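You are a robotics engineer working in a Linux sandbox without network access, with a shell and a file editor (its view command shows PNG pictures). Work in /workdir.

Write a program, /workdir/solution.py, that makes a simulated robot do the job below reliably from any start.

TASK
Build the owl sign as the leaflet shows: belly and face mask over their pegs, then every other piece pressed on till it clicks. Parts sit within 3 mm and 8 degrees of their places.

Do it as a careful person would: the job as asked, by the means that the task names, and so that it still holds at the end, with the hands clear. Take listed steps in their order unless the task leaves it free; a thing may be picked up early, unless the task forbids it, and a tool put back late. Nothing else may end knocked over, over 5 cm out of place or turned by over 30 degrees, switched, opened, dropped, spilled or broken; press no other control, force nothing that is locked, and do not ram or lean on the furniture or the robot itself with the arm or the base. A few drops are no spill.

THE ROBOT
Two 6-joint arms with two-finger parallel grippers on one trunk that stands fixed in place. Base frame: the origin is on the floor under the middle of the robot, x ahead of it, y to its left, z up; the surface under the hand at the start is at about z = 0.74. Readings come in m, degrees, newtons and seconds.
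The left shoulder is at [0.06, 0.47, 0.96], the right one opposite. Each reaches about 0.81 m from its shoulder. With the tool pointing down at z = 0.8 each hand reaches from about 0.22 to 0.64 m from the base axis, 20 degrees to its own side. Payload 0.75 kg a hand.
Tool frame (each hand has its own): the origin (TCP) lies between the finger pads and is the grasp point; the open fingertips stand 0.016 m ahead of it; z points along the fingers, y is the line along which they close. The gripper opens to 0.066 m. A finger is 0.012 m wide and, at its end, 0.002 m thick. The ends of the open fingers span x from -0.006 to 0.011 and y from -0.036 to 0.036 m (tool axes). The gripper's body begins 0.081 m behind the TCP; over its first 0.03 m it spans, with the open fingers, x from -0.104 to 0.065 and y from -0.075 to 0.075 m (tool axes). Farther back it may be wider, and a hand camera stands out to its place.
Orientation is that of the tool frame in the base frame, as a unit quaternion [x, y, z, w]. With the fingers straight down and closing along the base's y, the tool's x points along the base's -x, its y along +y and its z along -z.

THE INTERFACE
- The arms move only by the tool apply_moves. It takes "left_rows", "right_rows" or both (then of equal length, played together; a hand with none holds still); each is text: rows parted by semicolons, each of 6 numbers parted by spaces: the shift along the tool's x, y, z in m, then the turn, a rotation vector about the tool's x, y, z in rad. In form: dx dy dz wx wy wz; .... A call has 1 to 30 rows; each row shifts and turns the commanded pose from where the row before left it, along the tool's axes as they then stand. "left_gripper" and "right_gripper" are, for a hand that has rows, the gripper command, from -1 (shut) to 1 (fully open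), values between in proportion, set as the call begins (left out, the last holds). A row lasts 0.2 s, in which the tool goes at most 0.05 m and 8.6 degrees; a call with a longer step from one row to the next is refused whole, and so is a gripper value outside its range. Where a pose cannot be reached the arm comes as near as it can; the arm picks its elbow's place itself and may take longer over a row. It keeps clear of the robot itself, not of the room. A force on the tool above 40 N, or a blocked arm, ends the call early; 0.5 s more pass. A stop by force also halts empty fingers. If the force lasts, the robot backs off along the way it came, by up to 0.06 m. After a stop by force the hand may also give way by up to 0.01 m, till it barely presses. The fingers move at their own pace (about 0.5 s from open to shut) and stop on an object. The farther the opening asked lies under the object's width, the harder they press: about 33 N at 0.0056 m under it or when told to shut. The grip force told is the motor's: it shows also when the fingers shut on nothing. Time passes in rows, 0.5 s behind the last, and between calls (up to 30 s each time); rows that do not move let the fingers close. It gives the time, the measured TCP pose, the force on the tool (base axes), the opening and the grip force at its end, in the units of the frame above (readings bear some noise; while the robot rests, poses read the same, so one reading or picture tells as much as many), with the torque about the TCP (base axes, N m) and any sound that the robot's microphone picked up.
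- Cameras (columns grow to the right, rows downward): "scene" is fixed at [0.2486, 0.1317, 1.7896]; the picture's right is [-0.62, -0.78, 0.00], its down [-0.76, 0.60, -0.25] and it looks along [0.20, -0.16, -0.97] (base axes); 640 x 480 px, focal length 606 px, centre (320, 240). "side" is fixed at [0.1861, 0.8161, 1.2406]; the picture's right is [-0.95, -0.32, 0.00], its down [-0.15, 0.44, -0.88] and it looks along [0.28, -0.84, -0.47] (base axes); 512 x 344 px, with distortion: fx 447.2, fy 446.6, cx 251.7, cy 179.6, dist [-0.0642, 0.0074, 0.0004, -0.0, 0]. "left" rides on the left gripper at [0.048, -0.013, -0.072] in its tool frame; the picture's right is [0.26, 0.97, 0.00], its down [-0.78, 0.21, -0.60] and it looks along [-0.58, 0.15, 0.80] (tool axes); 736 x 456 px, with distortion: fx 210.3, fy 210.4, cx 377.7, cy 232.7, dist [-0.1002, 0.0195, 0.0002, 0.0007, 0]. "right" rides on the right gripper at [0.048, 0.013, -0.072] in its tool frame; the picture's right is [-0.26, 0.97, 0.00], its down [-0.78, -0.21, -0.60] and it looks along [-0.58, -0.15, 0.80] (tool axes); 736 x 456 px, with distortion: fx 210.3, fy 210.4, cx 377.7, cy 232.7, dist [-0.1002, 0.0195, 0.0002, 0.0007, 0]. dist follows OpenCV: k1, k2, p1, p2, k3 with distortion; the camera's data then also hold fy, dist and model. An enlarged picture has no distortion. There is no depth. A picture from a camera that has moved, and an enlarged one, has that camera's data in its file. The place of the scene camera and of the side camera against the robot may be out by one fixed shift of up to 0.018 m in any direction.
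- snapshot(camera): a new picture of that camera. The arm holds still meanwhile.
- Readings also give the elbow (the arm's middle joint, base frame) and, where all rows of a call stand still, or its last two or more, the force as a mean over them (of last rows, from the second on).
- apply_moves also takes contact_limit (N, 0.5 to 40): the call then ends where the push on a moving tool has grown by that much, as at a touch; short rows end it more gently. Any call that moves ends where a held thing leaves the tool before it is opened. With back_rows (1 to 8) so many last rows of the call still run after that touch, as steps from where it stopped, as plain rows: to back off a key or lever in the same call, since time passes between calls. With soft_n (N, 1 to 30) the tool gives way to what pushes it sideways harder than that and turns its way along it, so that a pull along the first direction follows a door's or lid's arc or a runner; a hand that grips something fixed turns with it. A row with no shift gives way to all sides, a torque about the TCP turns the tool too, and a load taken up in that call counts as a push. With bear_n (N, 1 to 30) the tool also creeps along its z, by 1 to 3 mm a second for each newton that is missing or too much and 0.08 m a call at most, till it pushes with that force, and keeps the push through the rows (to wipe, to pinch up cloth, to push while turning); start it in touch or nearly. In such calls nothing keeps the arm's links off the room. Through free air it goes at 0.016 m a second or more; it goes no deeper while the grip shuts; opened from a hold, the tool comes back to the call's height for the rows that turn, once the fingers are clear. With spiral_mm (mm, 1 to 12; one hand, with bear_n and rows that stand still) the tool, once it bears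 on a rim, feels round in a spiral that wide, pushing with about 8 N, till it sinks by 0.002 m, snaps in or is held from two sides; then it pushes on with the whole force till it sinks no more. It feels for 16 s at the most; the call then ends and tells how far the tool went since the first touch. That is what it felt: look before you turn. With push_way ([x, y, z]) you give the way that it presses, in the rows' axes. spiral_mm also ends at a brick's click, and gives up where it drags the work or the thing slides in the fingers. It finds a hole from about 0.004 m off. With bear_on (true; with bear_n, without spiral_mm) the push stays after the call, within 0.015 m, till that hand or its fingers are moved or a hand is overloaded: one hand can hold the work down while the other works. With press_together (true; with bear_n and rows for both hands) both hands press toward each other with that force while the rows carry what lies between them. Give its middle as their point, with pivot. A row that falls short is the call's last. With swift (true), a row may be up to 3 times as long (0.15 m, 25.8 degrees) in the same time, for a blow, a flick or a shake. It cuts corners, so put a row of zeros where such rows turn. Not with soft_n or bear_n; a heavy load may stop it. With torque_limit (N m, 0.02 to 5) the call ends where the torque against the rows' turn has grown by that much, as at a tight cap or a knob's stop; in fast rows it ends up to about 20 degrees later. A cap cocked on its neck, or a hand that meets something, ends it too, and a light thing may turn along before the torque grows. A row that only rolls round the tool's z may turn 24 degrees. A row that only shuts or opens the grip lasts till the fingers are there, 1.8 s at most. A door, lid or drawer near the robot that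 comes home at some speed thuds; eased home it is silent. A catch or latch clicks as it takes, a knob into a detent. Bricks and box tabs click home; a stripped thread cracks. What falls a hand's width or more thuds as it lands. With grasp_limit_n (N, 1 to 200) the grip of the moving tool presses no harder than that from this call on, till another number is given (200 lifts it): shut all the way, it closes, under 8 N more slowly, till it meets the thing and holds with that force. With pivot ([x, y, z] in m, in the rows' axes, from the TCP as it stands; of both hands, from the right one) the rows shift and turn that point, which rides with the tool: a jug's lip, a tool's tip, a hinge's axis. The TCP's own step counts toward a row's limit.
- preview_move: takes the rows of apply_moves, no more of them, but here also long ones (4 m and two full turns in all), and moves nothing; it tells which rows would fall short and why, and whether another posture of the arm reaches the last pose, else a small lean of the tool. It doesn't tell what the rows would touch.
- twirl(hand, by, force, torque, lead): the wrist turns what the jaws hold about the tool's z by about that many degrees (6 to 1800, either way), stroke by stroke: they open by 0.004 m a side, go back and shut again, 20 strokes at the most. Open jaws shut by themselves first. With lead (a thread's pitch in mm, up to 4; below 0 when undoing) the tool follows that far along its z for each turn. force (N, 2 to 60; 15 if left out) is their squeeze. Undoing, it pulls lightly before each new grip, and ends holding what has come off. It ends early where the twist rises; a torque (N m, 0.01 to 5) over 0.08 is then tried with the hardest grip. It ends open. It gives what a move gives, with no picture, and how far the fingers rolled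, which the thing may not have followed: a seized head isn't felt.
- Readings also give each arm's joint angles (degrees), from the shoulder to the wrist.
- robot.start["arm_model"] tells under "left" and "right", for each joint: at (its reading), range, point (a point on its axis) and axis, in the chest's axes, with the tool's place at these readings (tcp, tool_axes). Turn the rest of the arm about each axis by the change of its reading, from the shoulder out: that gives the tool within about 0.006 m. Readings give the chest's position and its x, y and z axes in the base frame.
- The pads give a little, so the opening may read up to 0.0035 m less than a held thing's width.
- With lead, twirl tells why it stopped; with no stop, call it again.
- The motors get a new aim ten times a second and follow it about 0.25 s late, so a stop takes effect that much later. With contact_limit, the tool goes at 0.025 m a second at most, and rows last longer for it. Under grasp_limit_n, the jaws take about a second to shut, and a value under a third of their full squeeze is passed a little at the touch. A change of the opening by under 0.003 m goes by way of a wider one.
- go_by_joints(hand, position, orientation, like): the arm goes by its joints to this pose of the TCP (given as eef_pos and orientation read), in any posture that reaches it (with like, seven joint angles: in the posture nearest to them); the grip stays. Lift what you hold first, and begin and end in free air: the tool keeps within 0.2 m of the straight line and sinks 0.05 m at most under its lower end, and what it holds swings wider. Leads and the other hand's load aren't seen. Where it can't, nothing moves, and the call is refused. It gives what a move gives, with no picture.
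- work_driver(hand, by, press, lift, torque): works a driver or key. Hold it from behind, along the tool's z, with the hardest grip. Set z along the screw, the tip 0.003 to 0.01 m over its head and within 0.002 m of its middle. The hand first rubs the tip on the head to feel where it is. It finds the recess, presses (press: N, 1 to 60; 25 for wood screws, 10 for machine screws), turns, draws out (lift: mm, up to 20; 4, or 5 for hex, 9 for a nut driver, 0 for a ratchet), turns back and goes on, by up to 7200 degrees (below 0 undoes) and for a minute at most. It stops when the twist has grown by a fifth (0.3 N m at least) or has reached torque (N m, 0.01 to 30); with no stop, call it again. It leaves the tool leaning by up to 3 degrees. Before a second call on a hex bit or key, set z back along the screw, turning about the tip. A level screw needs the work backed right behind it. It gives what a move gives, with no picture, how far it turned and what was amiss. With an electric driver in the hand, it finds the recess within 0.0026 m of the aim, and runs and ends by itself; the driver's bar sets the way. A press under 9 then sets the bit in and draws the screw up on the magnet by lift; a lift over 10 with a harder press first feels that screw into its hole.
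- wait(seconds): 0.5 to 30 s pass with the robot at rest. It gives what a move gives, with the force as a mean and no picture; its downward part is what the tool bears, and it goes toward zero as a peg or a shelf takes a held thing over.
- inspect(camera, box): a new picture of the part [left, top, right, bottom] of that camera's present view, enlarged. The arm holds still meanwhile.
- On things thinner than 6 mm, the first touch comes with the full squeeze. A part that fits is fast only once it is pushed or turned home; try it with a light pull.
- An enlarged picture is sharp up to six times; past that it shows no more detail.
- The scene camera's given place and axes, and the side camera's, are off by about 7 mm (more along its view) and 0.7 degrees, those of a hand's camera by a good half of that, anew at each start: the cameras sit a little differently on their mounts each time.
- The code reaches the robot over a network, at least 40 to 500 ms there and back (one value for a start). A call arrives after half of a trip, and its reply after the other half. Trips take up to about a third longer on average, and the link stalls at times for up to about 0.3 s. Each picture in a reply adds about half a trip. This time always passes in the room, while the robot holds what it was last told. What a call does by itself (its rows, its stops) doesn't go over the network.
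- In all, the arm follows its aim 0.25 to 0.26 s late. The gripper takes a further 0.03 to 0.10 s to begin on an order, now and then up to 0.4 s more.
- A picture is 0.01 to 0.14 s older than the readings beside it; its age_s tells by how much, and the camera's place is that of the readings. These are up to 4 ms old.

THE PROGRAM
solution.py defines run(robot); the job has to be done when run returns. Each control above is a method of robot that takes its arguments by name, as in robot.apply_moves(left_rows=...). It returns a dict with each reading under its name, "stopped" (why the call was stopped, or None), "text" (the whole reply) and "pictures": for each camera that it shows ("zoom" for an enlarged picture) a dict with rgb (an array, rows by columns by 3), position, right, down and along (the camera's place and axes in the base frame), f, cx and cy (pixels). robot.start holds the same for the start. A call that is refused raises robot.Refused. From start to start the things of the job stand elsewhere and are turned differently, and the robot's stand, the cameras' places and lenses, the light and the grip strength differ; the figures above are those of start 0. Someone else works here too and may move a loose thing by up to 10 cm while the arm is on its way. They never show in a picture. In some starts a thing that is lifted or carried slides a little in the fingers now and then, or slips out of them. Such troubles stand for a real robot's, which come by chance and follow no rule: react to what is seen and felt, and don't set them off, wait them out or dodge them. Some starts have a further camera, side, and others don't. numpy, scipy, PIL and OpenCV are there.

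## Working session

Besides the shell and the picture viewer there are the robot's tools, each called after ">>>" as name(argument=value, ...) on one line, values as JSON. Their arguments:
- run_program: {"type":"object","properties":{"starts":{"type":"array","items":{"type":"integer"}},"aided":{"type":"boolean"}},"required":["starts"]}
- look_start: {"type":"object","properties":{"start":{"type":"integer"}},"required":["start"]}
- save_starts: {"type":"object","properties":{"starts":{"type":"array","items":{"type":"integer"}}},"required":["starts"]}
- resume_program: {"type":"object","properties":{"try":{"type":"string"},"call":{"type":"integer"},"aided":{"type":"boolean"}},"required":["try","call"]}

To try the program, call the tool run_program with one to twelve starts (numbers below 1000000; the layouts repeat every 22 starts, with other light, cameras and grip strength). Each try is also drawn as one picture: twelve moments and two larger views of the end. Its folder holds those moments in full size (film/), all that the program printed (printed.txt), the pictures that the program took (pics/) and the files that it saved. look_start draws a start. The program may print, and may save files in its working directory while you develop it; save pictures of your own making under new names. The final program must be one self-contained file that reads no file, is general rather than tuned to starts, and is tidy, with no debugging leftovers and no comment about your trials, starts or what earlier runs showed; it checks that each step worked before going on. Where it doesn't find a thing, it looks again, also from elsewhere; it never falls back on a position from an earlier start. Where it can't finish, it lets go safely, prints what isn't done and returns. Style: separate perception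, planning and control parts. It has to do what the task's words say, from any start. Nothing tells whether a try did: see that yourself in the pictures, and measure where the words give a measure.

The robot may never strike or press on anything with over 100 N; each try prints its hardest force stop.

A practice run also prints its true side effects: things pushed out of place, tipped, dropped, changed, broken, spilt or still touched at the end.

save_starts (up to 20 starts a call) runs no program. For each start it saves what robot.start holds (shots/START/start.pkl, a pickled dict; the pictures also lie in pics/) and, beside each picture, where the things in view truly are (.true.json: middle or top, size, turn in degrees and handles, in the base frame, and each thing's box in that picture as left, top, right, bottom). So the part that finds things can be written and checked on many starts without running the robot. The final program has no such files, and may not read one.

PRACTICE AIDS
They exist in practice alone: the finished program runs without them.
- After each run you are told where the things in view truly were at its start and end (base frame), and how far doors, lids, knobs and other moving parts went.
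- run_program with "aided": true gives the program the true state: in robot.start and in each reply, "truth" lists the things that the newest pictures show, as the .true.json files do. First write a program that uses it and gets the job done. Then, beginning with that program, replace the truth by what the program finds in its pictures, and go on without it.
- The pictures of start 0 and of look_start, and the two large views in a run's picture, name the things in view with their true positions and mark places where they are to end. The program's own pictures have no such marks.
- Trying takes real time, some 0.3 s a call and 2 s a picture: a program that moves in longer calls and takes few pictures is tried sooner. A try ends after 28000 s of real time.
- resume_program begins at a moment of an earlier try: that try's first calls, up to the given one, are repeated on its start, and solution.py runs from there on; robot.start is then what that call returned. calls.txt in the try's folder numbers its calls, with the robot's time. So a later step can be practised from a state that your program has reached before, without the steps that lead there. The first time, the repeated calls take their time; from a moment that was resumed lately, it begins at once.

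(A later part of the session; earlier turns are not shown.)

```bash
cd /workdir && cat src/a_geometry.py src/b_models.py src/c_vision.py
```

```text
import contextlib
import copy
import functools
import itertools

import numpy as np
import cv2
from scipy.ndimage import maximum_filter1d
from scipy.optimize import least_squares, lsq_linear
from scipy.spatial.transform import Rotation

MM = 0.001
UP = np.array([0.0, 0.0, 1.0])


# ----------------------------------------------------------------------------
# Geometry: poses are 4 x 4 matrices, lengths are metres, angles are radians
# ----------------------------------------------------------------------------

def turn(vector):
    return cv2.Rodrigues(np.asarray(vector, float))[0]


def turn_vector(matrix):
    return Rotation.from_matrix(matrix).as_rotvec()


def make_pose(position=(0, 0, 0), axes=np.eye(3)):
    pose = np.zeros(np.shape(axes)[:-2] + (4, 4))
    pose[..., :3, :3], pose[..., :3, 3], pose[..., 3, 3] = axes, position, 1
    return pose


def flat_pose(x, y, z, yaw=0.0):
    return make_pose((x, y, z), turn(yaw * UP))


def inverse(pose):
    return np.linalg.inv(pose)


def apply(pose, points):
    return np.asarray(points) @ pose[:3, :3].T + pose[:3, 3]


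def apply_each(poses, points):
    """The points as carried by each of the poses."""
    return points @ np.swapaxes(poses[..., :3, :3], -1, -2) + poses[..., None, :3, 3]


def shifted(poses, shift):
    poses = np.array(poses)
    poses[..., :3, 3] += shift
    return poses


def nudged(pose, step):
    """The pose shifted by step[:3] and turned about its own origin by step[3:]."""
    return make_pose(pose[:3, 3] + step[:3], turn(step[3:]) @ pose[:3, :3])


def difference(pose, base):
    """The step that nudges base onto pose."""
    return np.r_[pose[:3, 3] - base[:3, 3], turn_vector(pose[:3, :3] @ base[:3, :3].T)]


def subdivided(poses, shift, angle=0.11):
    """The poses with more between them, so that no step is longer than shift or turns by more than angle."""
    finer = [poses[0]]
    for before, after in zip(poses, poses[1:]):
        step = difference(after, before)
        count = 1 + int(max(norm(step[:3]) / shift, norm(step[3:]) / angle))
        finer += [nudged(before, step * (k + 1) / count) for k in range(count)]
    return np.array(finer)


def turned_about(poses, vectors, points):
    """Each pose turned by its rotation vector about its point."""
    turns = Rotation.from_rotvec(vectors).as_matrix()
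    poses = np.array(poses)
    poses[..., :3, 3] = points + np.einsum("...ij,...j->...i", turns, poses[..., :3, 3] - points)
    poses[..., :3, :3] = turns @ poses[..., :3, :3]
    return poses


def yaw_of(pose):
    return np.arctan2(pose[1, 0] - pose[0, 1], pose[0, 0] + pose[1, 1])


def tilt_of(pose):
    return np.arccos(np.clip(pose[2, 2], -1, 1))


def levelled(pose):
    return flat_pose(*pose[:3, 3], yaw_of(pose))


def angle_between(a, b):
    return np.arccos(np.clip(np.sum(unit(a) * unit(b), -1), -1, 1))


def wrapped(angle):
    return (angle + np.pi) % (2 * np.pi) - np.pi


def norm(vectors):
    return np.linalg.norm(vectors, axis=-1)


def unit(vectors):
    return vectors / np.maximum(norm(vectors), 1e-12)[..., None]


def with_z(points, z):
    points = np.asarray(points, float)
    return np.concatenate([points, np.broadcast_to(z, points.shape[:-1])[..., None]], -1)


def centroid(corners):
    """The middle and the area of a polygon."""
    moments = cv2.moments(np.asarray(corners, np.float32))
    return np.array([moments["m10"], moments["m01"]]) / max(moments["m00"], 1e-9), moments["m00"]


# Flat shapes are signed distance functions of points in millimetres.

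def ellipse(x, y, a, b=None):
    radii = np.array([a, b or a], float)

    def distance(p):
        q = (p - (x, y)) / radii + 1e-9
        return norm(q) * (norm(q) - 1) / norm(q / radii)
    return distance


def polygon(corners, radius=0.0):
    """A polygon, or a line if it has two corners, widened by radius."""
    corners = np.asarray(corners, float)

    def distance(p):
        nearest = np.full(p.shape[:-1], np.inf)
        inside = np.zeros(p.shape[:-1], bool)
        for a, b in zip(corners, np.roll(corners, -1, 0)):
            edge, q = b - a, p - a
            along = np.clip(q @ edge / (edge @ edge), 0, 1)
            nearest = np.minimum(nearest, norm(q - along[..., None] * edge))
            if edge[1]:
                inside ^= (((a[1] > p[..., 1]) != (b[1] > p[..., 1]))
                           & (q[..., 0] < q[..., 1] * edge[0] / edge[1]))
        return np.where(inside, -nearest, nearest) - radius
    return distance


def box(x, y, width, height, radius=0.0):
    def distance(p):
        q = np.abs(p - (x, y)) - (width / 2 - radius, height / 2 - radius)
        return norm(np.maximum(q, 0)) + np.minimum(q.max(-1), 0) - radius
    return distance


def star(x, y, radius, waist=0.42):
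    angles = np.pi / 2 + np.arange(10) * np.pi / 5
    radii = radius * np.tile([1, waist], 5)
    return polygon(np.c_[x + radii * np.cos(angles), y + radii * np.sin(angles)])


def union(*shapes):
    return lambda p: np.min([shape(p) for shape in shapes], axis=0)


def without(shape, *cuts):
    return lambda p: np.max([shape(p)] + [-cut(p) for cut in cuts], axis=0)


def mirrored(shape):
    return lambda p: shape(p * (-1, 1))


def slope(shape, p, step=0.01):
    return np.stack([shape(p + d) - shape(p - d) for d in step * np.eye(2)], -1) / (2 * step)


def outlines(shape, extent, spacing):
    """The shape's closed borders, each as evenly spaced points in millimetres."""
    cell = 0.5
    axis = np.arange(-extent, extent, cell)
    inside = shape(np.stack(np.meshgrid(axis, axis), -1)) < 0
    borders = []
    for contour in cv2.findContours(inside.astype(np.uint8), cv2.RETR_LIST, cv2.CHAIN_APPROX_NONE)[0]:
        points = contour[:, 0] * cell - extent
        if len(points) < 12:
            continue
        for resample in (True, False):
            for _ in range(3):
                points = points - shape(points)[:, None] * unit(slope(shape, points))
            if resample:
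                ring = np.vstack([points, points[:1]])
                length = np.r_[0, np.cumsum(norm(np.diff(ring, axis=0)))]
                stops = np.linspace(0, length[-1], max(12, int(length[-1] / spacing)), endpoint=False)
                points = np.c_[np.interp(stops, length, ring[:, 0]), np.interp(stops, length, ring[:, 1])]
        borders.append(points)
    return borders


# ----------------------------------------------------------------------------
# The kit: shapes in millimetres, with z = 0 on a thing's coloured top
# ----------------------------------------------------------------------------

THICKNESS = 10 * MM
PEG_LENGTH = 8 * MM


class Face:
    """A level face of one colour, and the edge of it that pictures show."""

    def __init__(self, shape, top, bottom, edge=None):
        self.shape, self.top, self.bottom, self.edge = shape, top, bottom, edge or shape


class Model:
    """Points and outward normals along the edges of a thing's faces, and along the foot of its wall.

    The colour of the top runs down the outer wall by the height of the band.
    """

    def __init__(self, faces, extent, spacing, shade, feet, band=0.0):
        axis = np.arange(-extent, extent, 2 * spacing)
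        grid = np.stack(np.meshgrid(axis, axis), -1).reshape(-1, 2)
        self.inner_points = [with_z(grid[face.shape(grid) < -2.5], face.top) * MM for face in faces]
        self.shade, self.floor = shade, -band
        rows = []
        for number, face in enumerate(faces):
            for rank, border in enumerate(sorted(outlines(face.edge, extent, spacing), key=len, reverse=True)):
                normals = unit(slope(face.edge, border))
                aside = 0.5 * normals[:, ::-1] * (-1, 1)
                smooth = np.sum(unit(slope(face.edge, border + aside))
                                * unit(slope(face.edge, border - aside)), 1) > 0.85
                for is_foot in range(2 if feet and rank == 0 else 1):
                    height, paint = (face.bottom, 0) if is_foot else (face.top, band * (rank == 0))
                    rows += [(*point * MM, height * MM, *normal, 0, number, paint, is_foot)
                             for point, normal in zip(border[smooth], normals[smooth])]
        rows = np.array(rows)
        self.points, self.normals, self.face_index = rows[:, :3], rows[:, 3:6], rows[:, 6].astype(int)
        self.band, self.is_foot = rows[:, 7], rows[:, 8] > 0

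    def top_at(self, place):
        """A sparser model of the top alone, moved to this place."""
        moved, keep = copy.copy(self), np.flatnonzero(~self.is_foot)[::3]
        moved.points, moved.normals = apply(place, self.points[keep]), self.normals[keep] @ place[:3, :3].T
        moved.face_index, moved.band, moved.is_foot = self.face_index[keep], self.band[keep], self.is_foot[keep]
        moved.inner_points = [apply(place, points) for points in self.inner_points]
        moved.floor = self.floor + place[2, 3]
        return moved


class Kind:
    """One sort of piece: its outline, colour, sockets and engraved lines."""

    def __init__(self, name, shape, tint, sockets, cuts=(), lines=(), clicks=True):
        self.name, self.shape, self.tint, self.clicks = name, shape, tint, clicks
        self.engraving = with_z(np.reshape(lines, (-1, 2)), 0.0) * MM
        self.sockets = with_z(sockets, -10.0) * MM
        self.model = Model([Face(without(shape, *cuts), 0, -10)], 80, 1.0, 0.35, feet=True, band=2 * MM * clicks)
        self.ring = with_z(outlines(shape, 80, 2.0)[0], 0.0) * MM
        self.middle, self.area = centroid(self.ring[:, :2] / MM)
        self.middle = with_z(self.middle, 0.0) * MM
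        self.radius = norm(self.ring - self.middle).max()

    def solid(self, pose):
        """The lower and the upper ring of the piece at this pose."""
        return apply(pose, np.stack([self.ring - THICKNESS * UP, self.ring]))


WING_SHAPE = polygon([(-6, 27), (0.2, 27.8), (8.1, 13.6), (8.3, -12.9), (0, -31), (-5.7, -20.4), (-9.6, 9)], 8)
FEATHERS = np.array([np.linspace(a, b, 10) for x, tip in ((-8, -3.7), (-1, -0.2), (6, 3.3))
                     for a, b in (((x, 19), (x + 2.5, -3)), ((x + 2.5, -3), (tip, -25.5)))])
SCALLOPS = [(x + 4.7 * np.cos(a), y - 4.7 * np.sin(a)) for a in np.linspace(0.3, np.pi - 0.3, 7)
            for x, y in ((-11, 8.3), (0, 8.3), (11, 8.3), (-16, -1.7), (-5.5, -1.7), (5.5, -1.7), (16, -1.7))]
BELLY = Kind("belly", ellipse(0, 0, 26, 33), "white", [(0, 16), (0, -16)],
             [ellipse(0, 16, 3.3), ellipse(0, -16, 3.3)], SCALLOPS, clicks=False)
MASK = Kind("face mask", union(ellipse(29, 0, 26.5), ellipse(-29, 0, 26.5), ellipse(0, -12, 17, 27)), "white",
            [(29, 0), (-29, 0), (0, -22)],
            [ellipse(29, 0, 3.3), ellipse(-29, 0, 3.3), box(0, -22, 8.3, 8.3)], clicks=False)
RIGHT_WING = Kind("right wing", WING_SHAPE, "orange", [(0.3, 15.4), (0.3, -18.6)], lines=FEATHERS)
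LEFT_WING = Kind("left wing", mirrored(WING_SHAPE), "orange", [(-0.3, 15.4), (-0.3, -18.6)],
                 lines=FEATHERS * (-1, 1))
BEAK = Kind("beak", polygon([(0, 12.84), (9.92, 7.69), (0, -13.04), (-9.92, 7.69)], 1.69), "red", [(0, 2.3)])
EYE = Kind("eye", ellipse(0, 0, 18.5), "yellow", [(0, 0)], [ellipse(0, 0, 9)])
MOON = Kind("moon", without(ellipse(0, 0, 20), ellipse(-16.72, 5.71, 16.43)), "white", [(8, 0)])
BRANCH = Kind("branch", union(box(0, 0, 150, 20, 8), polygon([(53.8, 6), (70, 17)], 4)), "green",
              [(-52, 0), (36, 0)])
KINDS = (BELLY, MASK, LEFT_WING, RIGHT_WING, BEAK, EYE, MOON, BRANCH)

EAR = polygon([(39.3, 78.2), (64, 100), (64, 44.4)])
BODY = union(ellipse(0, 46, 64, 40), ellipse(0, -18, 50, 64), EAR, mirrored(EAR))
BAR = box(-4, -89, 130, 12, 5)
BASE = box(0, 0, 216, 220, 20)
PADS = [box(x, -27, 14, 56, 6) for x in (-37, 37)]
STARS = union(*[star(x, y, radius + 0.25, 0.43) for x, y, radius in
                [(-85, 85, 7), (0, 99, 4), (-88, 20, 5), (90, 12, 6), (-82, -50, 6), (86, -40, 4)]])
SKY = without(BASE, BODY, BAR)
PLAQUE = Model([Face(SKY, 0, -10, BASE), Face(SKY, 0, 0, lambda p: -STARS(p)), Face(BODY, 3, 0), Face(BAR, 3, 0)],
               115, 2.0, 0.7, feet=False)

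PEGS = [(ellipse(x, y, 3), top) for x, y, top in
        [(-29, 46, 21), (29, 46, 21), (0, -20, 11), (0, -52, 11), (-37, -10, 21), (-37, -44, 21), (37, -10, 21),
         (37, -44, 21), (-52, -89, 11), (36, -89, 11)]] + [(box(0, 24, 8, 8), 21), (box(92, 78, 8, 8), 8)]
BOARD = box(0, 0, 270, 680)
LEAFLET = box(125, 0, 250, 420)

# The leaflet's steps: each piece, and where its top ends up on the plaque.
STEPS = [(kind, flat_pose(x * MM, y * MM, z * MM)) for kind, x, y, z in [
    (BELLY, 0, -36, 13), (MASK, 0, 46, 13), (LEFT_WING, -36.7, -25.4, 23), (RIGHT_WING, 36.7, -25.4, 23),
    (BEAK, 0, 21.7, 23), (EYE, -29, 46, 23), (EYE, 29, 46, 23), (MOON, 84, 78, 10), (BRANCH, 0, -89, 13)]]


def prism(shape, extent, bottom, top, spacing=3.0):
    ring = outlines(shape, extent, spacing)[0]
    return np.stack([with_z(ring, float(bottom)), with_z(ring, float(top))]) * MM


def slab(x, y, bottom, top):
    ring = [(x[0], y[0]), (x[1], y[0]), (x[1], y[1]), (x[0], y[1])]
    return np.stack([with_z(ring, bottom), with_z(ring, top)]) * MM


PLAQUE_LAYERS = [prism(BASE, 115, -10, 0, 8), prism(BODY, 115, 0, 3), prism(BAR, 115, 0, 3)]
PLAQUE_STUDS = [prism(pad, 60, 3, 13) for pad in PADS] + [prism(peg, 100, 0, top) for peg, top in PEGS]
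BOARD_THICKNESS = 9 * MM
BOARD_SLAB = slab((-135, 135), (-340, 340), -9.0, 0.0)
LEAFLET_HALF_WIDTH, LEAFLET_SLOPE = 0.215, 0.3


def mounted(plaque, done):
    """The solids that stand on the plaque at this pose once these steps are done."""
    return [apply(plaque, stud) for stud in PLAQUE_STUDS] + [kind.solid(plaque @ place) for kind, place in done]


# The gripper in the tool frame. Each finger is a wedge whose end is a short edge along x.
FULL_OPENING = 0.066
TIP = np.array([3, 0, 16]) * MM
TIP_HALF_WIDTH = 5 * MM
FINGER_SECTIONS = [((16, -2, 8, 0, 2), (-40, -21, 20, 4, 25)), ((-38, -21, 20, 4, 27), (-58, -21, 24, 4, 30)),
                   ((-58, -30, 10, 4, 40), (-70, -60, 10, 4, 60))]
HAND_BLOCKS = [slab((-104, 65), (-75, 75), -81.0, -111.0), slab((35, 62), (-30, 30), -62.0, -81.0),
               slab((-60, 60), (-60, 60), -111.0, -240.0)]


def finger_solids(opening):
    return [np.array([[(x, side * (opening / 2 / MM + y), z) for x, y in ((x0, y0), (x1, y0), (x1, y1), (x0, y1))]
                      for z, x0, x1, y0, y1 in section]) * MM for section in FINGER_SECTIONS for side in (-1, 1)]


def surface_points(rings, fractions, per_side):
    """Points on the walls of a four-sided solid."""
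    levels = rings[0] + np.reshape(fractions, (-1, 1, 1)) * (rings[1] - rings[0])
    steps = np.arange(per_side)[:, None, None, None] / per_side
    return (levels + steps * (np.roll(levels, 1, 1) - levels)).reshape(-1, 3)


FINGER_POINTS = np.vstack([surface_points(rings, [0, 0.06, 0.15, 0.3, 0.55, 1], 2) for rings in finger_solids(0)[:2]])
FINGER_SIDES = np.repeat([[0, -0.5, 0], [0, 0.5, 0]], len(FINGER_POINTS) // 2, 0)
HAND_POINTS = np.vstack([surface_points(rings, [0, 1], 5 if rank == 0 else 2) for rank, rings in enumerate(HAND_BLOCKS)])


def finger_points(openings):
    return FINGER_POINTS + np.asarray(openings)[..., None, None] * FINGER_SIDES


# ----------------------------------------------------------------------------
# Perception: fitting the models to the edges in pictures
# ----------------------------------------------------------------------------

class View:
    """An enlarged picture, which has no distortion, and the pose of its camera."""

    def __init__(self, picture, pose=None):
        self.rgb = np.asarray(picture["rgb"], np.float32)
        self.height, self.width = self.rgb.shape[:2]
        self.focal = np.array([picture["f"], picture.get("fy", picture["f"])], float)
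        self.centre = np.array([picture["cx"], picture["cy"]]) - 0.5
        axes = np.array([picture["right"], picture["down"], picture["along"]]).T
        self.given_pose = make_pose(picture["position"], Rotation.from_matrix(axes).as_matrix())
        self.pose = self.given_pose if pose is None else pose
        self.blocked = np.zeros(self.rgb.shape[:2], np.uint8)
        self.foreground = []

    @property
    def eye(self):
        return self.pose[:3, 3]

    def project(self, points):
        local = (points - self.eye) @ self.pose[:3, :3]
        return self.centre + self.focal * local[..., :2] / np.maximum(local[..., 2:], 0.005)

    def rays(self, pixels):
        return with_z((pixels - self.centre) / self.focal, 1.0) @ self.pose[:3, :3].T

    def on_level(self, pixels, z):
        """Where the rays through these pixels meet the level plane at height z."""
        rays = self.rays(pixels)
        return self.eye + rays * ((z - self.eye[2]) / np.minimum(rays[..., 2:], -0.05))

    def colours(self, pixels):
        pixels = np.asarray(pixels, np.float32)
        grid = pixels if pixels.ndim == 3 else pixels[:, None]
        found = cv2.remap(self.rgb, grid, None, cv2.INTER_LINEAR, borderMode=cv2.BORDER_REPLICATE)
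        return found.reshape(pixels.shape[:-1] + (3,))

    def shows(self, pixels, blocked=None, margin=4):
        blocked = self.blocked if blocked is None else blocked
        limit = np.array([self.width, self.height]) - 1
        column, row = np.moveaxis(np.clip(np.rint(pixels), 0, limit).astype(int), -1, 0)
        return np.all((pixels > margin) & (pixels < limit - margin), -1) & (blocked[row, column] == 0)

    def cover(self, solids=(), plane=None):
        """The pixels that are missing, or lie behind the foreground or these solids, as far as over the plane."""
        blocked = self.blocked.copy()
        for group, margin in ((solids, 3), (self.foreground, 2 + int(0.012 * self.focal[0]))):
            behind = np.zeros_like(blocked)
            for rings in group if plane is None else parts_over(plane, group):
                lower, upper = np.clip(self.project(rings), -5000, 5000).round().astype(np.int32)
                for ring in (lower, upper):
                    cv2.fillPoly(behind, [ring], 1)
                for wall in np.stack([lower, upper, np.roll(upper, 1, 0), np.roll(lower, 1, 0)], 1):
                    cv2.fillConvexPoly(behind, wall, 1)
            blocked |= cv2.dilate(behind, np.ones((2 * margin + 1,) * 2, np.uint8))
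        return blocked


def parts_over(plane, solids):
    """What rises over the plane z = 0 of this pose, of solids that are each a lower and an upper ring."""
    for lower, upper in solids:
        low, high = ((ring - plane[:3, 3]) @ plane[:3, 2] for ring in (lower, upper))
        if max(low.max(), high.max()) > 2.5 * MM:
            share = np.clip(-low / np.maximum(high - low, 1e-6), 0, 1)
            yield np.stack([lower + share[:, None] * (upper - lower), upper])


def log_colour(rgb):
    return np.log(rgb + 14.0)


def seen_logs(view, points, blocked=None):
    pixels = view.project(points)
    pixels = pixels[view.shows(pixels, blocked)]
    return log_colour(view.colours(pixels)) if len(pixels) else np.zeros((0, 3))


def likeness(colours, reference, shade):
    """From 0 to 1, how well log colours agree with a reference that may be shaded by this much."""
    gap = colours - reference
    brightness = gap.mean(-1)
    hue = norm(gap - brightness[..., None])
    return np.exp(-0.5 * ((hue / 0.17) ** 2 + (brightness / shade) ** 2))


class Edges:
    """Points of a model's outline and where one view shows them, given what hides its top and its foot."""

    def __init__(self, view, hidden, model, pose, reach):
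        self.view = view
        normals = model.normals @ pose[:3, :3].T
        sight = unit(view.eye - apply(pose, model.points))
        facing = np.sum(normals * sight, -1)
        band = model.band * (facing > 0)
        points = model.points - band[:, None] * UP
        world = apply(pose, points)
        pixels = view.project(world)
        tangents = view.project(world + MM * np.cross(pose[:3, 2], normals)) - pixels
        across = unit(tangents[:, ::-1] * (-1, 1))
        scale = view.focal[0] / np.maximum((world - view.eye) @ view.pose[:3, 2], 0.005)
        foot_shows = view.shows(pixels, hidden[-1]) & (facing * THICKNESS * scale > 4)
        keep = np.where(model.is_foot, foot_shows, view.shows(pixels, hidden[0])) & (sight @ pose[:3, 2] > 0.1)
        self.points, self.across, self.scale = points[keep], across[keep], scale[keep]
        self.pixels, self.is_foot, self.strength = pixels[keep], model.is_foot[keep], np.zeros(keep.sum())
        if keep.any():
            colours = [seen_logs(view, apply(pose, inner), hidden[0]) for inner in model.inner_points]
            colours = np.array([np.median(logs, 0) if len(logs) else np.zeros(3) for logs in colours])
            shade = np.where(band * facing * scale > 1.5, 0.8, model.shade)
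            self._search(colours[model.face_index[keep]], shade[keep, None], reach)

    def _search(self, face_colours, shade, reach):
        """Along each normal, take the best step from the face's colour to any other."""
        reach = np.clip(reach * self.scale, 2.5, 45)[:, None]
        half = int(np.ceil(reach.max())) + 6
        steps = np.arange(-half, half + 1.0)
        line = self.pixels[:, None] + steps[:, None] * self.across[:, None]
        along = self.across[:, None, ::-1] * (-1, 1)
        profile = np.mean([self.view.colours(line + side * along) for side in (-1, 0, 1)], 0)
        logs = log_colour(profile)
        at = lambda values, offset: values[:, 6 + offset:len(steps) - 6 + offset]
        change = norm(np.gradient(profile, axis=1))
        like = likeness(logs, face_colours[:, None], shade)
        inside = np.maximum(at(like, -2), at(like, -3))
        outside = (at(like, 2) + at(like, 4) + at(like, 6)) / 3
        darkness = np.clip((face_colours.max() - at(logs, -2).max(-1)) / 0.8, 0, 1)
        brightening = at(logs, 2).mean(-1) > at(logs, -2).mean(-1)
        fitting = np.where(self.is_foot[:, None], darkness * brightening, inside * (1 - 0.7 * outside))
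        contrast = norm(at(logs, 2) - at(logs, -2))
        peak = (at(change, 0) >= at(change, -1)) & (at(change, 0) > at(change, 1))
        sharpness = at(change, 0) / (at(change, 0) + 5)
        score = fitting * peak * sharpness * np.minimum(contrast / 0.4, 1)
        offsets = steps[6:-6]
        best = np.argmax(score * np.exp(-0.7 * (offsets / reach) ** 2) * (np.abs(offsets) <= reach + 0.5), 1)
        rows = np.arange(len(best))
        before, middle, after = (at(change, k)[rows, best] for k in (-1, 0, 1))
        fraction = np.clip(0.5 * (before - after) / np.minimum(before - 2 * middle + after, -1e-6), -0.5, 0.5)
        self.strength = np.clip(score[rows, best] / 0.25 - 0.2, 0, 1)
        self.pixels = self.pixels + (offsets[best] + fraction)[:, None] * self.across


class Fit:
    """A pose, the share and number of visible outline points that confirm it, and their relative error."""

    def __init__(self, pose, support=0.0, count=0, error=np.inf):
        self.pose, self.support, self.count, self.error = pose, support, count, error


def fit_edges(models, view, pose, reach, leeway, solids=(), prior=None, axes=np.eye(3)):
    """Refine the pose of models that are fixed to each other, starting within reach of the truth.

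    leeway holds the standard deviations, along and about the axes, by which it may differ from the prior.
    """
    prior = pose if prior is None else prior
    whiten = np.kron(np.eye(2), axes.T) / np.array(leeway)[:, None]
    stiffness = whiten.T @ whiten
    hidden = {floor: [view.cover(solids, pose @ flat_pose(0, 0, floor))] for floor in {m.floor for m in models}}
    if models[0].is_foot.any():
        hidden[models[0].floor].append(view.cover(solids))
    probes = np.diag([1e-5] * 3 + [1e-4] * 3)
    reaches = [reach]
    while reaches[-1] > 0.8 * MM:
        reaches.append(reaches[-1] * 0.55)
    for reach in reaches + reaches[-1:]:
        edges = [Edges(view, hidden[model.floor], model, pose, reach) for model in models]
        points, pixels, across, is_foot, scale, strength = (
            np.concatenate([getattr(e, name) for e in edges])
            for name in ("points", "pixels", "across", "is_foot", "scale", "strength"))
        if np.sum(strength > 0.5) < 8:
            return Fit(pose)
        misses = lambda at: np.sum((view.project(apply(at, points)) - pixels) * across, -1)
        residual = misses(pose)
        jacobian = np.stack([(misses(nudged(pose, p)) - residual) / p.sum() for p in probes], 1)
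        for width in (1.2, 0.7, 0.45):
            limit = np.maximum(width * np.minimum(reach * scale, 45), 1.3)
            trust = strength * np.where(is_foot, 0.3, 1.0) * np.maximum(1 - (residual / limit) ** 2, 0) ** 2
            weight = trust / np.maximum(np.maximum(0.5, 0.25 * limit), 0.2 * MM * scale) ** 2
            normal = jacobian.T @ (weight[:, None] * jacobian) + stiffness
            step = -np.linalg.solve(normal, jacobian.T @ (weight * residual) + stiffness @ difference(pose, prior))
            pose = nudged(pose, step)
            residual = misses(pose)
    agrees = (np.abs(residual) < np.maximum(1.0, 0.25 * MM * scale)) & (strength > 0.3)
    support = np.average(agrees, weights=np.where(is_foot, 0.3, 1.0))
    error = np.sqrt(np.sum(trust * (residual / np.maximum(1.0, 0.25 * MM * scale)) ** 2) / max(trust.sum(), 1e-6))
    return Fit(pose, support, int(np.sum(agrees & ~is_foot)), error)
```

```bash
cd /workdir && cat src/d_cameras.py src/d_search.py src/e_kinematics.py src/f_world.py
```

```text
# ----------------------------------------------------------------------------
# Perception: taking pictures
# ----------------------------------------------------------------------------

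class Camera:
    """Takes enlarged pictures of chosen parts of a camera's view."""

    def __init__(self, robot, name):
        self.robot, self.name = robot, name
        picture = robot.start["pictures"][name]
        self.lens = View(picture)
        self.distortion = np.array(picture.get("dist", np.zeros(5)), float)
        self.size = np.array([self.lens.width, self.lens.height], float)

    def pixels(self, local):
        """Where the plain, distorted picture shows these points of the camera's frame."""
        flat = np.clip(local[:, :2] / np.maximum(local[:, 2:], 0.01), -1.7, 1.7)
        squared = np.sum(flat ** 2, 1, keepdims=True)
        k1, k2, _, _, k3 = self.distortion
        return self.lens.centre + self.lens.focal * flat * (1 + squared * (k1 + squared * (k2 + squared * k3)))

    def enlarge(self, low, high):
        span = self.size * np.clip(np.max((high - low) / self.size), 1 / 6, 1)
        corner = np.clip((low + high - span) / 2, 0, self.size - span)
        box = np.rint(np.r_[corner, corner + span]).astype(int).tolist()
        return View(self.robot.inspect(camera=self.name, box=box)["pictures"]["zoom"])

    def mosaic(self, local, zoom):
        """One view of all these points of the camera's frame, pieced together from enlarged pictures."""
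        pixels = self.pixels(local)
        low, high = np.clip(pixels.min(0), 0, self.size), np.clip(pixels.max(0), 0, self.size)
        counts = np.maximum(np.ceil((high - low) * zoom / self.size), 1).astype(int)
        cell = (high - low) / counts
        tiles = [self.enlarge(low + cell * place - 3, low + cell * (place + np.ones(2)) + 3)
                 for place in np.ndindex(*counts)]
        whole = copy.copy(tiles[0])
        corners = np.array([(np.array([[0, 0], [t.width, t.height]]) - t.centre) / t.focal for t in tiles])
        whole.centre = -corners[:, 0].min(0) * whole.focal
        whole.width, whole.height = (corners[:, 1].max(0) * whole.focal + whole.centre).astype(int)
        whole.rgb = np.zeros((whole.height, whole.width, 3), np.float32)
        whole.blocked = np.ones((whole.height, whole.width), np.uint8)
        for tile in tiles:
            scale = whole.focal / tile.focal
            warp = np.c_[np.diag(scale), whole.centre - scale * tile.centre]
            for source, target in ((tile.rgb, whole.rgb), (tile.blocked, whole.blocked)):
                cv2.warpAffine(source, warp, (whole.width, whole.height), target, borderMode=cv2.BORDER_TRANSPARENT)
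        return whole


# ----------------------------------------------------------------------------
# Perception: finding things whose place is not known
# ----------------------------------------------------------------------------

WORK_LOW, WORK_HIGH = np.array([0.16, -0.58]), np.array([0.86, 0.58])

# For each colour: how to weigh the log colours, the range in which its pieces stand out, and their hues.
TINTS = {"orange": ((1, -0.8, -0.2), (0.22, 0.75), (25, 70)), "red": ((1, -1, 0), (0.25, 0.9), (-30, 28)),
         "yellow": ((0.3, 0.7, -1), (0.35, 1.1), (68, 105)), "green": ((-0.7, 1, -0.3), (0.08, 0.4), (100, 170)),
         "white": ((0, 0.2, 0.8), (4.5, 5.58), None)}


class Plan:
    """A view redrawn as from straight above, true for things at height z."""

    def __init__(self, view, z, cell, low=WORK_LOW, high=WORK_HIGH):
        self.low, self.z, self.cell = np.asarray(low), z, cell
        columns, rows = np.ceil((high - self.low) / cell).astype(int)
        pixels = view.project(self.points(np.stack(np.meshgrid(np.arange(columns), np.arange(rows)), -1)))
        self.seen = view.shows(pixels, view.cover())
        self.logs = log_colour(view.colours(pixels))

    def points(self, cells):
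        return with_z(self.low + np.asarray(cells) * self.cell, self.z)

    def cells(self, points):
        return (points[..., :2] - self.low) / self.cell

    def channel(self, weights):
        return self.logs @ np.array(weights, np.float32)

    def match(self, values, pattern, extent, yaws):
        """The flat pose at which a pattern of weights agrees best with the values."""
        axis = np.arange(-int(extent / self.cell), int(extent / self.cell) + 1) * self.cell / MM
        kernel = pattern(np.stack(np.meshgrid(axis, axis), -1)).astype(np.float32)
        values = np.where(self.seen, values, 0).astype(np.float32)

        def best_at(yaw):
            warp = cv2.getRotationMatrix2D((len(axis) // 2,) * 2, -np.degrees(yaw), 1)
            agreement = cv2.filter2D(values, -1, cv2.warpAffine(kernel, warp, kernel.shape),
                                     borderType=cv2.BORDER_CONSTANT)
            _, score, _, cell = cv2.minMaxLoc(agreement)
            return score, cell, yaw
        yaw = max(map(best_at, yaws))[2]
        _, cell, yaw = max(map(best_at, yaw + np.linspace(-0.6, 0.6, 9) * (yaws[1] - yaws[0])))
        return flat_pose(*self.points(cell), yaw)

    def blobs(self, tint, smallest, largest, allowed):
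        """The borders, in cells, of patches of this colour with an area in the range, in square millimetres."""
        weights, span, _ = TINTS[tint]
        values = cv2.GaussianBlur(self.channel(weights), (0, 0), 0.6)
        for level in np.linspace(*span, 24 if tint == "white" else 12):
            patches = ((values > level) & self.seen).astype(np.uint8)
            patches = cv2.morphologyEx(patches, cv2.MORPH_OPEN, np.ones((2, 2), np.uint8))
            borders, family = cv2.findContours(patches, cv2.RETR_CCOMP, cv2.CHAIN_APPROX_NONE)
            for border, links in zip(borders, family[0] if borders else ()):
                if links[3] < 0 and smallest < cv2.contourArea(border) * (self.cell / MM) ** 2 < largest:
                    if allowed(self.points(border[:, 0].mean(0))):
                        yield border[:, 0] - 0.5


def rim(shape, width):
    """Weights of 1 just inside a shape and -1 just outside."""
    return lambda p: -np.sign(shape(p)) * (np.abs(shape(p)) < width)


def guess_plaque(view, z):
    plan = Plan(view, z, 3 * MM)
    blueness = np.clip((plan.channel((-1, 0, 1)) - 0.1) / 0.15, -1, 1)
    return plan.match(blueness, lambda p: -np.sign(SKY(p)) * (BASE(p) < 12), 0.165, np.radians(np.arange(0, 360, 6)))


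def find_board(view, z):
    plan = Plan(view, z, 2.5 * MM)
    greyness = plan.channel((-1, 0, 1))
    greyness = np.clip(greyness - cv2.blur(np.minimum(greyness, -0.1), (25, 25)), -0.06, 0.06)
    return plan.match(greyness, rim(BOARD, 12), 0.38, np.radians(np.arange(-90, 90, 3)))


def find_leaflet(view, z):
    """The pose of the middle of the leaflet's front edge, with x toward its back."""
    plan = Plan(view, z, 3 * MM)
    whiteness = plan.channel((-1, 0, 2))
    whiteness = np.clip(whiteness - np.median(whiteness[plan.seen]), -0.1, 0.7)
    return plan.match(whiteness, lambda p: rim(LEAFLET, 12)(p) * (p[..., 0] < 30), 0.23,
                      np.radians(np.arange(-60, 60, 3)))


TRIAL_TILTS = np.array([(0.0, 0.0, 0.0)] + [(tilt * np.cos(way), tilt * np.sin(way), 0) for tilt in (0.25, 0.5, 0.72)
                                            for way in np.arange(8) * np.pi / 4])
TRIAL_AXES = np.array([[turn(tilt) @ turn(yaw * UP) for yaw in np.arange(48) * np.pi / 24] for tilt in TRIAL_TILTS])


def guess_poses(kind, plan, border, eye):
    """Poses that would show the piece with this border, the likeliest first, and how many mm each is off."""
    centre = centroid(border)[0]
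    reach = int(1.3 * kind.radius / plan.cell) + 4
    away = np.ones((2 * reach + 1,) * 2, np.uint8)
    local = np.clip(np.rint(border - centre).astype(int) + reach, 0, 2 * reach)
    away[local[:, 1], local[:, 0]] = 0
    gaps = cv2.distanceTransform(away, cv2.DIST_L2, 3) * plan.cell / MM
    middle = plan.points(centre)
    sight = (middle - eye) / (middle - eye)[2]
    rings = (kind.ring[::1 + len(kind.ring) // 60] - kind.middle) @ np.swapaxes(TRIAL_AXES, -1, -2)
    cells = np.clip(np.rint((rings - rings[..., 2:] * sight)[..., :2] / plan.cell).astype(int) + reach, 0, 2 * reach)
    misses = np.sqrt(np.mean(gaps[cells[..., 1], cells[..., 0]] ** 2, -1))
    misses += 0.35 * norm(TRIAL_TILTS)[:, None]
    guesses = []
    for _ in range(4):
        tilt, yaw = np.unravel_index(np.argmin(misses), misses.shape)
        axes = TRIAL_AXES[tilt, yaw]
        guesses.append((misses[tilt, yaw], make_pose(middle - axes @ kind.middle, axes)))
        apart = np.abs(wrapped((np.arange(48) - yaw) * np.pi / 24)) * (kind is not EYE)
        misses[(norm(TRIAL_TILTS - TRIAL_TILTS[tilt]) < 0.45)[:, None] & (apart < 0.8)] = np.inf
    return guesses


def has_tint(kind, colour):
    red, green = -np.diff(colour)
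    hues = TINTS[kind.tint][2]
    if hues is None:
        return np.hypot(red, green) < 0.42 and colour.mean() > 4.2
    return np.hypot(red, green) > 0.25 and hues[0] < np.degrees(np.arctan2(green, red)) < hues[1]


def merit(kind, view, fit, blocked):
    """How well a fit explains the picture, about 1 at best: edges, colour, dark walls and engraving count."""
    model, pose = kind.model, fit.pose
    top = seen_logs(view, apply(pose, model.inner_points[0]), blocked)
    if len(top) < 5 or not has_tint(kind, np.median(top, 0)):
        return 0.0
    score = fit.support - 0.3 * min(fit.error, 1)
    lines = seen_logs(view, apply(pose, kind.engraving), blocked)
    if len(lines) > 10:
        score += np.clip(top.mean() - lines.mean(), -0.1, 0.3)
    points, normals = apply(pose, model.points[model.is_foot]), model.normals[model.is_foot] @ pose[:3, :3].T
    facing = np.sum(normals * unit(view.eye - points), 1)
    for chosen, offset, dark in ((facing > 0.25, 0.0, True), (facing < -0.05, 1.3 * MM, False)):
        down = 0.6 if dark else 0.0
        beside = seen_logs(view, (points + (1 - down) * THICKNESS * pose[:3, 2] + offset * normals)[chosen], blocked)
        wrong = (beside[:, 1] < min(np.median(top[:, 1]) - 0.2, 4.35)) != dark
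        score -= 0.3 * wrong.sum() / len(points)
    return score


def right_way_up(kind, view, pose, blocked):
    """The belly's outline is the same both ways round; its scallops tell which way it lies."""
    if kind is not BELLY:
        return pose
    ways = [pose, pose @ flat_pose(0, 0, 0, np.pi)]
    pixels = view.project(np.array([apply(way, kind.engraving) for way in ways]))
    return ways[np.argmin(np.sum(log_colour(view.colours(pixels)).mean(-1) * view.shows(pixels, blocked).all(0), 1))]


def find_pieces(kinds, view, z, allowed):
    """One piece for each of these kinds, as far as the view shows them, as (merit, kind, pose), the surest first."""
    plan, blocked = Plan(view, z, MM), view.cover()
    found = []
    for kind in set(kinds):
        spots = [guess_poses(kind, plan, border, view.eye)
                 for border in plan.blobs(kind.tint, 0.4 * kind.area, 1.3 * kind.area, allowed)]
        tried = []
        for guesses in sorted(spots, key=lambda guesses: guesses[0][0]):
            place = apply(guesses[0][1], kind.middle)
            if guesses[0][0] > 3 or len(tried) == 4 or any(norm(place - other) < 0.012 for other in tried):
                continue
            tried.append(place)
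            fits = [fit_edges([kind.model], view, pose, 3 * MM, [0.01, 0.01, 0.005, 0.15, 0.15, 0.3])
                    for miss, pose in guesses if miss < guesses[0][0] + 1.2]
            for fit in fits:
                fit.pose = right_way_up(kind, view, fit.pose, blocked)
            best = max(fits, key=lambda fit: merit(kind, view, fit, blocked) - 0.1 * tilt_of(fit.pose))
            found.append((merit(kind, view, best, blocked), kind, best.pose))
    pieces, wanted = [], list(kinds)
    for score, kind, pose in sorted(found, key=lambda piece: -piece[0]):
        if score > 0.4 and kind in wanted and all(norm(pose[:2, 3] - other[:2, 3]) > 0.015 for _, _, other in pieces):
            wanted.remove(kind)
            pieces.append((score, kind, pose))
    return pieces


def refine_piece(kind, view, guess, solids, reach):
    """The merit and pose of the best fit near a guess whose tilt may be wrong."""
    middle = apply(guess, kind.middle)
    level = shifted(levelled(guess), middle - apply(levelled(guess), kind.middle))
    starts = [guess, level] + [turned_about(level, tilt, middle) for tilt in TRIAL_TILTS[9:17]]
    blocked = view.cover(solids, guess)
    best, pose = -np.inf, guess
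    for rank, start in enumerate(starts):
        if rank < 2 or best < 0.85:
            fit = fit_edges([kind.model], view, start, reach, [0.01, 0.01, 0.006, 0.2, 0.2, 0.3], solids)
            fit.pose = right_way_up(kind, view, fit.pose, blocked)
            score = merit(kind, view, fit, blocked) - 0.05 * tilt_of(fit.pose)
            if score > best:
                best, pose = score, fit.pose
    return best, pose


def between_fingers(kind, pose, tool):
    """The piece's pose shifted along the line of closing till it lies midway between the fingertips."""
    ring = apply(inverse(tool) @ pose, kind.ring - 0.6 * THICKNESS * UP) - TIP
    span = ring[np.abs(ring[:, 0]) <= max(TIP_HALF_WIDTH, np.abs(ring[:, 0]).min()), 1]
    return shifted(pose, -(span.max() + span.min()) / 2 * tool[:3, 1])


def refine_load(kind, view, guess, tool):
    """The best fit of a held piece, which may have turned or sagged between the fingers."""
    best, tip = Fit(guess), apply(tool, TIP)
    for spin, sag in sorted(itertools.product(np.arange(-4, 5) * 0.17, (0, -0.25, 0.25)), key=norm):
        if best.support < 0.8:
            start = between_fingers(kind, turned_about(guess, spin * guess[:3, 2] + sag * tool[:3, 1], tip), tool)
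            fit = fit_edges([kind.model], view, start, 3.5 * MM, [2.5 * MM, 1.5 * MM, 2 * MM, 0.06, 0.1, 0.1],
                            axes=tool[:3, :3])
            if fit.support > best.support + 0.1 * (best.support > 0):
                best = fit
    return best


def refine_plaque(view, guess, done, doubt):
    """The best fit of the plaque and the pieces on it, near a guess that may be off by as much as doubt."""
    models = [PLAQUE] + [kind.model.top_at(place) for kind, place in done if kind.clicks]
    best = Fit(guess)
    for x, y in sorted(itertools.product((0, -1, 1), repeat=2), key=norm):
        if best.support < 0.75:
            fit = Fit(shifted(guess, (doubt * x, doubt * y, 0)))
            for reach, leeway in ((max(0.7 * doubt, 3 * MM), (2 * doubt, 8 * doubt)), (2 * MM, (0.01, 0.05))):
                fit = fit_edges(models, view, fit.pose, reach, np.repeat(leeway, 3), mounted(fit.pose, done))
            best = max(best, fit, key=lambda one: one.support)
    return best


# ----------------------------------------------------------------------------
# Planning: the arms' kinematics
# ----------------------------------------------------------------------------

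WRIST_TO_TOOL = np.array([[0.0, 0, 1], [0, 1, 0], [-1, 0, 0]])
ELBOW_OFFSET = np.arctan2(0.06, 0.3)
PLATFORM_FRONT, PLATFORM_TOP = 0.2, 0.82


def about(axis, angles):
    """Turns about the x, y or z axis, one for each angle."""
    angles = np.asarray(angles, float)
    i, j = (axis + 1) % 3, (axis + 2) % 3
    matrices = np.zeros(angles.shape + (3, 3))
    matrices[..., axis, axis] = 1
    matrices[..., i, i] = matrices[..., j, j] = np.cos(angles)
    matrices[..., j, i], matrices[..., i, j] = np.sin(angles), -np.sin(angles)
    return matrices


def tool_axes(heading, lean):
    """Fingers down, leaning toward the heading; with a lean above 0 the camera is on the low side."""
    return about(2, heading) @ about(1, -np.asarray(lean)) @ np.diag([-1.0, 1, -1])


class Chain:
    """Waist, shoulder, elbow, forearm roll, wrist pitch and wrist roll of one arm."""

    def __init__(self, model, chest):
        points = np.array(model["point"]) + chest
        self.shoulder = points[1]
        self.upper, self.fore = norm(points[3] - points[1]), norm(points[5] - points[3])
        self.hand = norm(np.array(model["tcp"]) + chest - points[5])
        self.limits = np.radians(np.delete(model["range"], 2, 0))

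    def forward(self, joints):
        waist, shoulder, elbow, roll, pitch, twist = np.moveaxis(joints, -1, 0)
        upper = about(2, waist) @ about(1, shoulder + ELBOW_OFFSET - np.pi / 2)
        fore = about(2, waist) @ about(1, shoulder + elbow - np.pi / 2)
        axes = fore @ about(0, roll) @ about(1, pitch) @ about(0, twist) @ WRIST_TO_TOOL
        position = self.shoulder + self.upper * upper[..., 0] + self.fore * fore[..., 0] + self.hand * axes[..., 2]
        return make_pose(position, axes)

    def joints(self, poses):
        wrist = poses[..., :3, 3] - self.hand * poses[..., :3, 2] - self.shoulder
        waist = np.arctan2(wrist[..., 1], wrist[..., 0])
        bend = np.arccos(np.clip((norm(wrist) ** 2 - self.upper ** 2 - self.fore ** 2)
                                 / (2 * self.upper * self.fore), -1, 1))
        rise = (np.arctan2(wrist[..., 2], norm(wrist[..., :2]))
                + np.arctan2(self.fore * np.sin(bend), self.upper + self.fore * np.cos(bend)))
        fore = about(2, waist) @ about(1, bend - rise)
        m = np.swapaxes(fore, -1, -2) @ poses[..., :3, :3] @ WRIST_TO_TOOL.T
        return np.stack([waist, np.pi / 2 - rise - ELBOW_OFFSET, bend + ELBOW_OFFSET,
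                         np.arctan2(m[..., 1, 0], -m[..., 2, 0]), np.arccos(np.clip(m[..., 0, 0], -1, 1)),
                         np.arctan2(m[..., 0, 1], m[..., 0, 2])], -1)

    def strain(self, joints):
        """A cost that grows as postures near the arm's bounds; it is infinite for those beyond."""
        hand = apply_each(self.forward(joints), HAND_POINTS)
        gap = np.maximum(hand[..., 0] - PLATFORM_FRONT, hand[..., 2] - PLATFORM_TOP).min(-1)
        joints = np.degrees(joints)
        bend, roll, pitch = joints[..., 2] - np.degrees(ELBOW_OFFSET), np.abs(joints[..., 3]), joints[..., 4]
        margin = np.minimum(joints - np.degrees(self.limits[:, 0]), np.degrees(self.limits[:, 1]) - joints).min(-1)
        cost = (np.maximum(50 - bend, 0) / 22) ** 2 + (np.maximum(32 - pitch, 0) / 11) ** 2 + (roll / 70) ** 2
        cost += (np.maximum(14 - margin, 0) / 6) ** 2 + (np.maximum(0.03 - gap, 0) / 0.012) ** 2
        return np.where((bend > 16) & (pitch > 11) & (roll < 105) & (margin > 3) & (gap > 0.012), cost, np.inf)


class Calibration:
    """The errors of an arm's joint readings, base and camera mount, learnt from views of the plaque."""

    SPREAD = np.r_[np.radians([1.5, 0.7, 0.7, 4, 4, 4]), [20 * MM] * 3, [4 * MM] * 3, np.radians([0.4] * 3)]
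    NOISE = np.r_[[0.4 * MM] * 3, np.radians([0.12] * 3)]

    def __init__(self, chain, given_mount):
        self.chain, self.given_mount = chain, given_mount
        self.forget()

    def forget(self):
        self.errors, self.sightings = np.zeros(15), []

    @property
    def mount(self):
        return nudged(self.given_mount, self.errors[9:])

    def tool(self, joints):
        """Where the tool is at these joint readings."""
        return shifted(self.chain.forward(joints + self.errors[:6]), self.errors[6:9])

    def joints(self, poses):
        """What the joints read when the tool is at these poses."""
        return self.chain.joints(shifted(poses, -self.errors[6:9])) - self.errors[:6]

    def learn(self, joints, seen, plaque):
        """Add a sighting of the plaque in the camera's frame. Returns the worst misfit, in units of the noise."""
        self.sightings.append((joints, seen, plaque))

        def misfits(scaled):
            self.errors = scaled * self.SPREAD
            gaps = [difference(self.tool(q) @ self.mount @ local, known) for q, local, known in self.sightings]
            return np.r_[np.ravel(gaps / self.NOISE), scaled]
        return np.abs(misfits(least_squares(misfits, self.errors / self.SPREAD).x)).max()


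# ----------------------------------------------------------------------------
# Planning: what is known of the table
# ----------------------------------------------------------------------------

class Piece:
    def __init__(self, kind, pose):
        self.kind, self.pose = kind, pose

    @property
    def middle(self):
        return apply(self.pose, self.kind.middle)

    def solid(self):
        return self.kind.solid(self.pose)


class World:
    """The poses of the things on the table, and which of the leaflet's steps are done."""

    def __init__(self, plaque, board, leaflet):
        self.plaque, self.board, self.leaflet = plaque, board, leaflet
        self.table = board[2, 3] - BOARD_THICKNESS
        self.loose, self.done = [], []
        self.failed_grasps = {kind: [] for kind in KINDS}

    def missing(self):
        """The kinds of the pieces that are neither on the plaque nor known to lie somewhere."""
        kinds = [kind for kind, _ in STEPS[len(self.done):]]
        for piece in self.loose:
            kinds.remove(piece.kind)
        return kinds

    def standing(self, without=None):
        """The solids that may hide edges from a camera."""
        return mounted(self.plaque, self.done) + [piece.solid() for piece in self.loose if piece is not without]

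    def relief(self, without=None):
        ground = [apply(self.board, BOARD_SLAB)] + [apply(self.plaque, layer) for layer in PLAQUE_LAYERS]
        return Relief(self.table, ground + self.standing(without))

    def may_hold_piece(self, point, on_plaque, other_than=None):
        """Whether a patch of colour at this point may be a loose piece that is not yet known."""
        known = [apply(self.plaque @ place, kind.middle) for kind, place in self.done]
        known += [piece.middle for piece in self.loose if piece is not other_than]
        return ((on_plaque or BASE(apply(inverse(self.plaque), point)[:2] / MM) > 0)
                and LEAFLET(apply(inverse(self.leaflet), point)[:2] / MM) > 0
                and all(norm((point - middle)[:2]) > 0.013 for middle in known))

    def note(self, kind, pose, eye):
        """Add a piece seen from afar, moved along the line of sight till it lies on what is under it."""
        sight = apply(pose, kind.middle) - eye
        gap = self.relief().clearance(apply(pose, 0.8 * (kind.ring - kind.middle) + kind.middle - THICKNESS * UP))
        self.loose.append(Piece(kind, shifted(pose, -gap * sight / sight[2])))

    def offset(self, piece, place):
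        """How far the piece is to the side of its place, and how far its highest point is over it."""
        ring = apply(inverse(self.plaque @ place) @ piece.pose, piece.kind.ring)
        aside = norm(ring.mean(0)[:2]) if piece.kind is EYE else norm((ring - piece.kind.ring)[:, :2]).max()
        return aside, ring[:, 2].max()

    def leaflet_gap(self, points):
        """How far the nearest of each set of points stays from the leaflet, which leans back."""
        x, y, z = np.moveaxis(apply(inverse(self.leaflet), points), -1, 0)
        return np.maximum(LEAFLET_SLOPE * z - x, np.abs(y) - LEAFLET_HALF_WIDTH).min(-1)


class Relief:
    """The height of whatever stands on the table, on a millimetre grid."""

    LOW, HIGH = np.array([0.05, -0.75]), np.array([0.95, 0.75])

    def __init__(self, table, solids):
        self.heights = np.full(((self.HIGH - self.LOW) / MM).astype(int)[::-1], table, np.float32)
        for rings in solids:
            cells = self.cells(rings)
            corner, (width, height) = cells.min((0, 1)), np.ptp(cells, axis=(0, 1)) + 1
            covered = np.zeros((height, width), np.uint8)
            for ring in cells - corner:
                cv2.fillPoly(covered, [ring], 1)
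            top = rings[np.argmax(rings[..., 2].mean(1))]
            a, b, c = np.linalg.lstsq(with_z((top[:, :2] - self.LOW) / MM - corner, 1.0), top[:, 2], rcond=None)[0]
            plane = np.clip(a * np.arange(width) + b * np.arange(height)[:, None] + c, table, rings[..., 2].max())
            patch = self.heights[corner[1]:corner[1] + height, corner[0]:corner[0] + width]
            np.maximum(patch, plane * covered, out=patch)

    def cells(self, points):
        return np.clip(np.rint((points[..., :2] - self.LOW) / MM), 0,
                       np.array(self.heights.shape[::-1]) - 1).astype(np.int32)

    def at(self, points):
        cells = self.cells(points)
        return self.heights[cells[..., 1], cells[..., 0]]

    def widened(self, margin):
        wider = copy.copy(self)
        wider.heights = cv2.dilate(self.heights, np.ones((2 * round(margin / MM) + 1,) * 2, np.uint8))
        return wider

    def clearance(self, points):
        """How far the lowest of each set of points lies over what is under it."""
        return np.min(points[..., 2] - self.at(points), -1)
```

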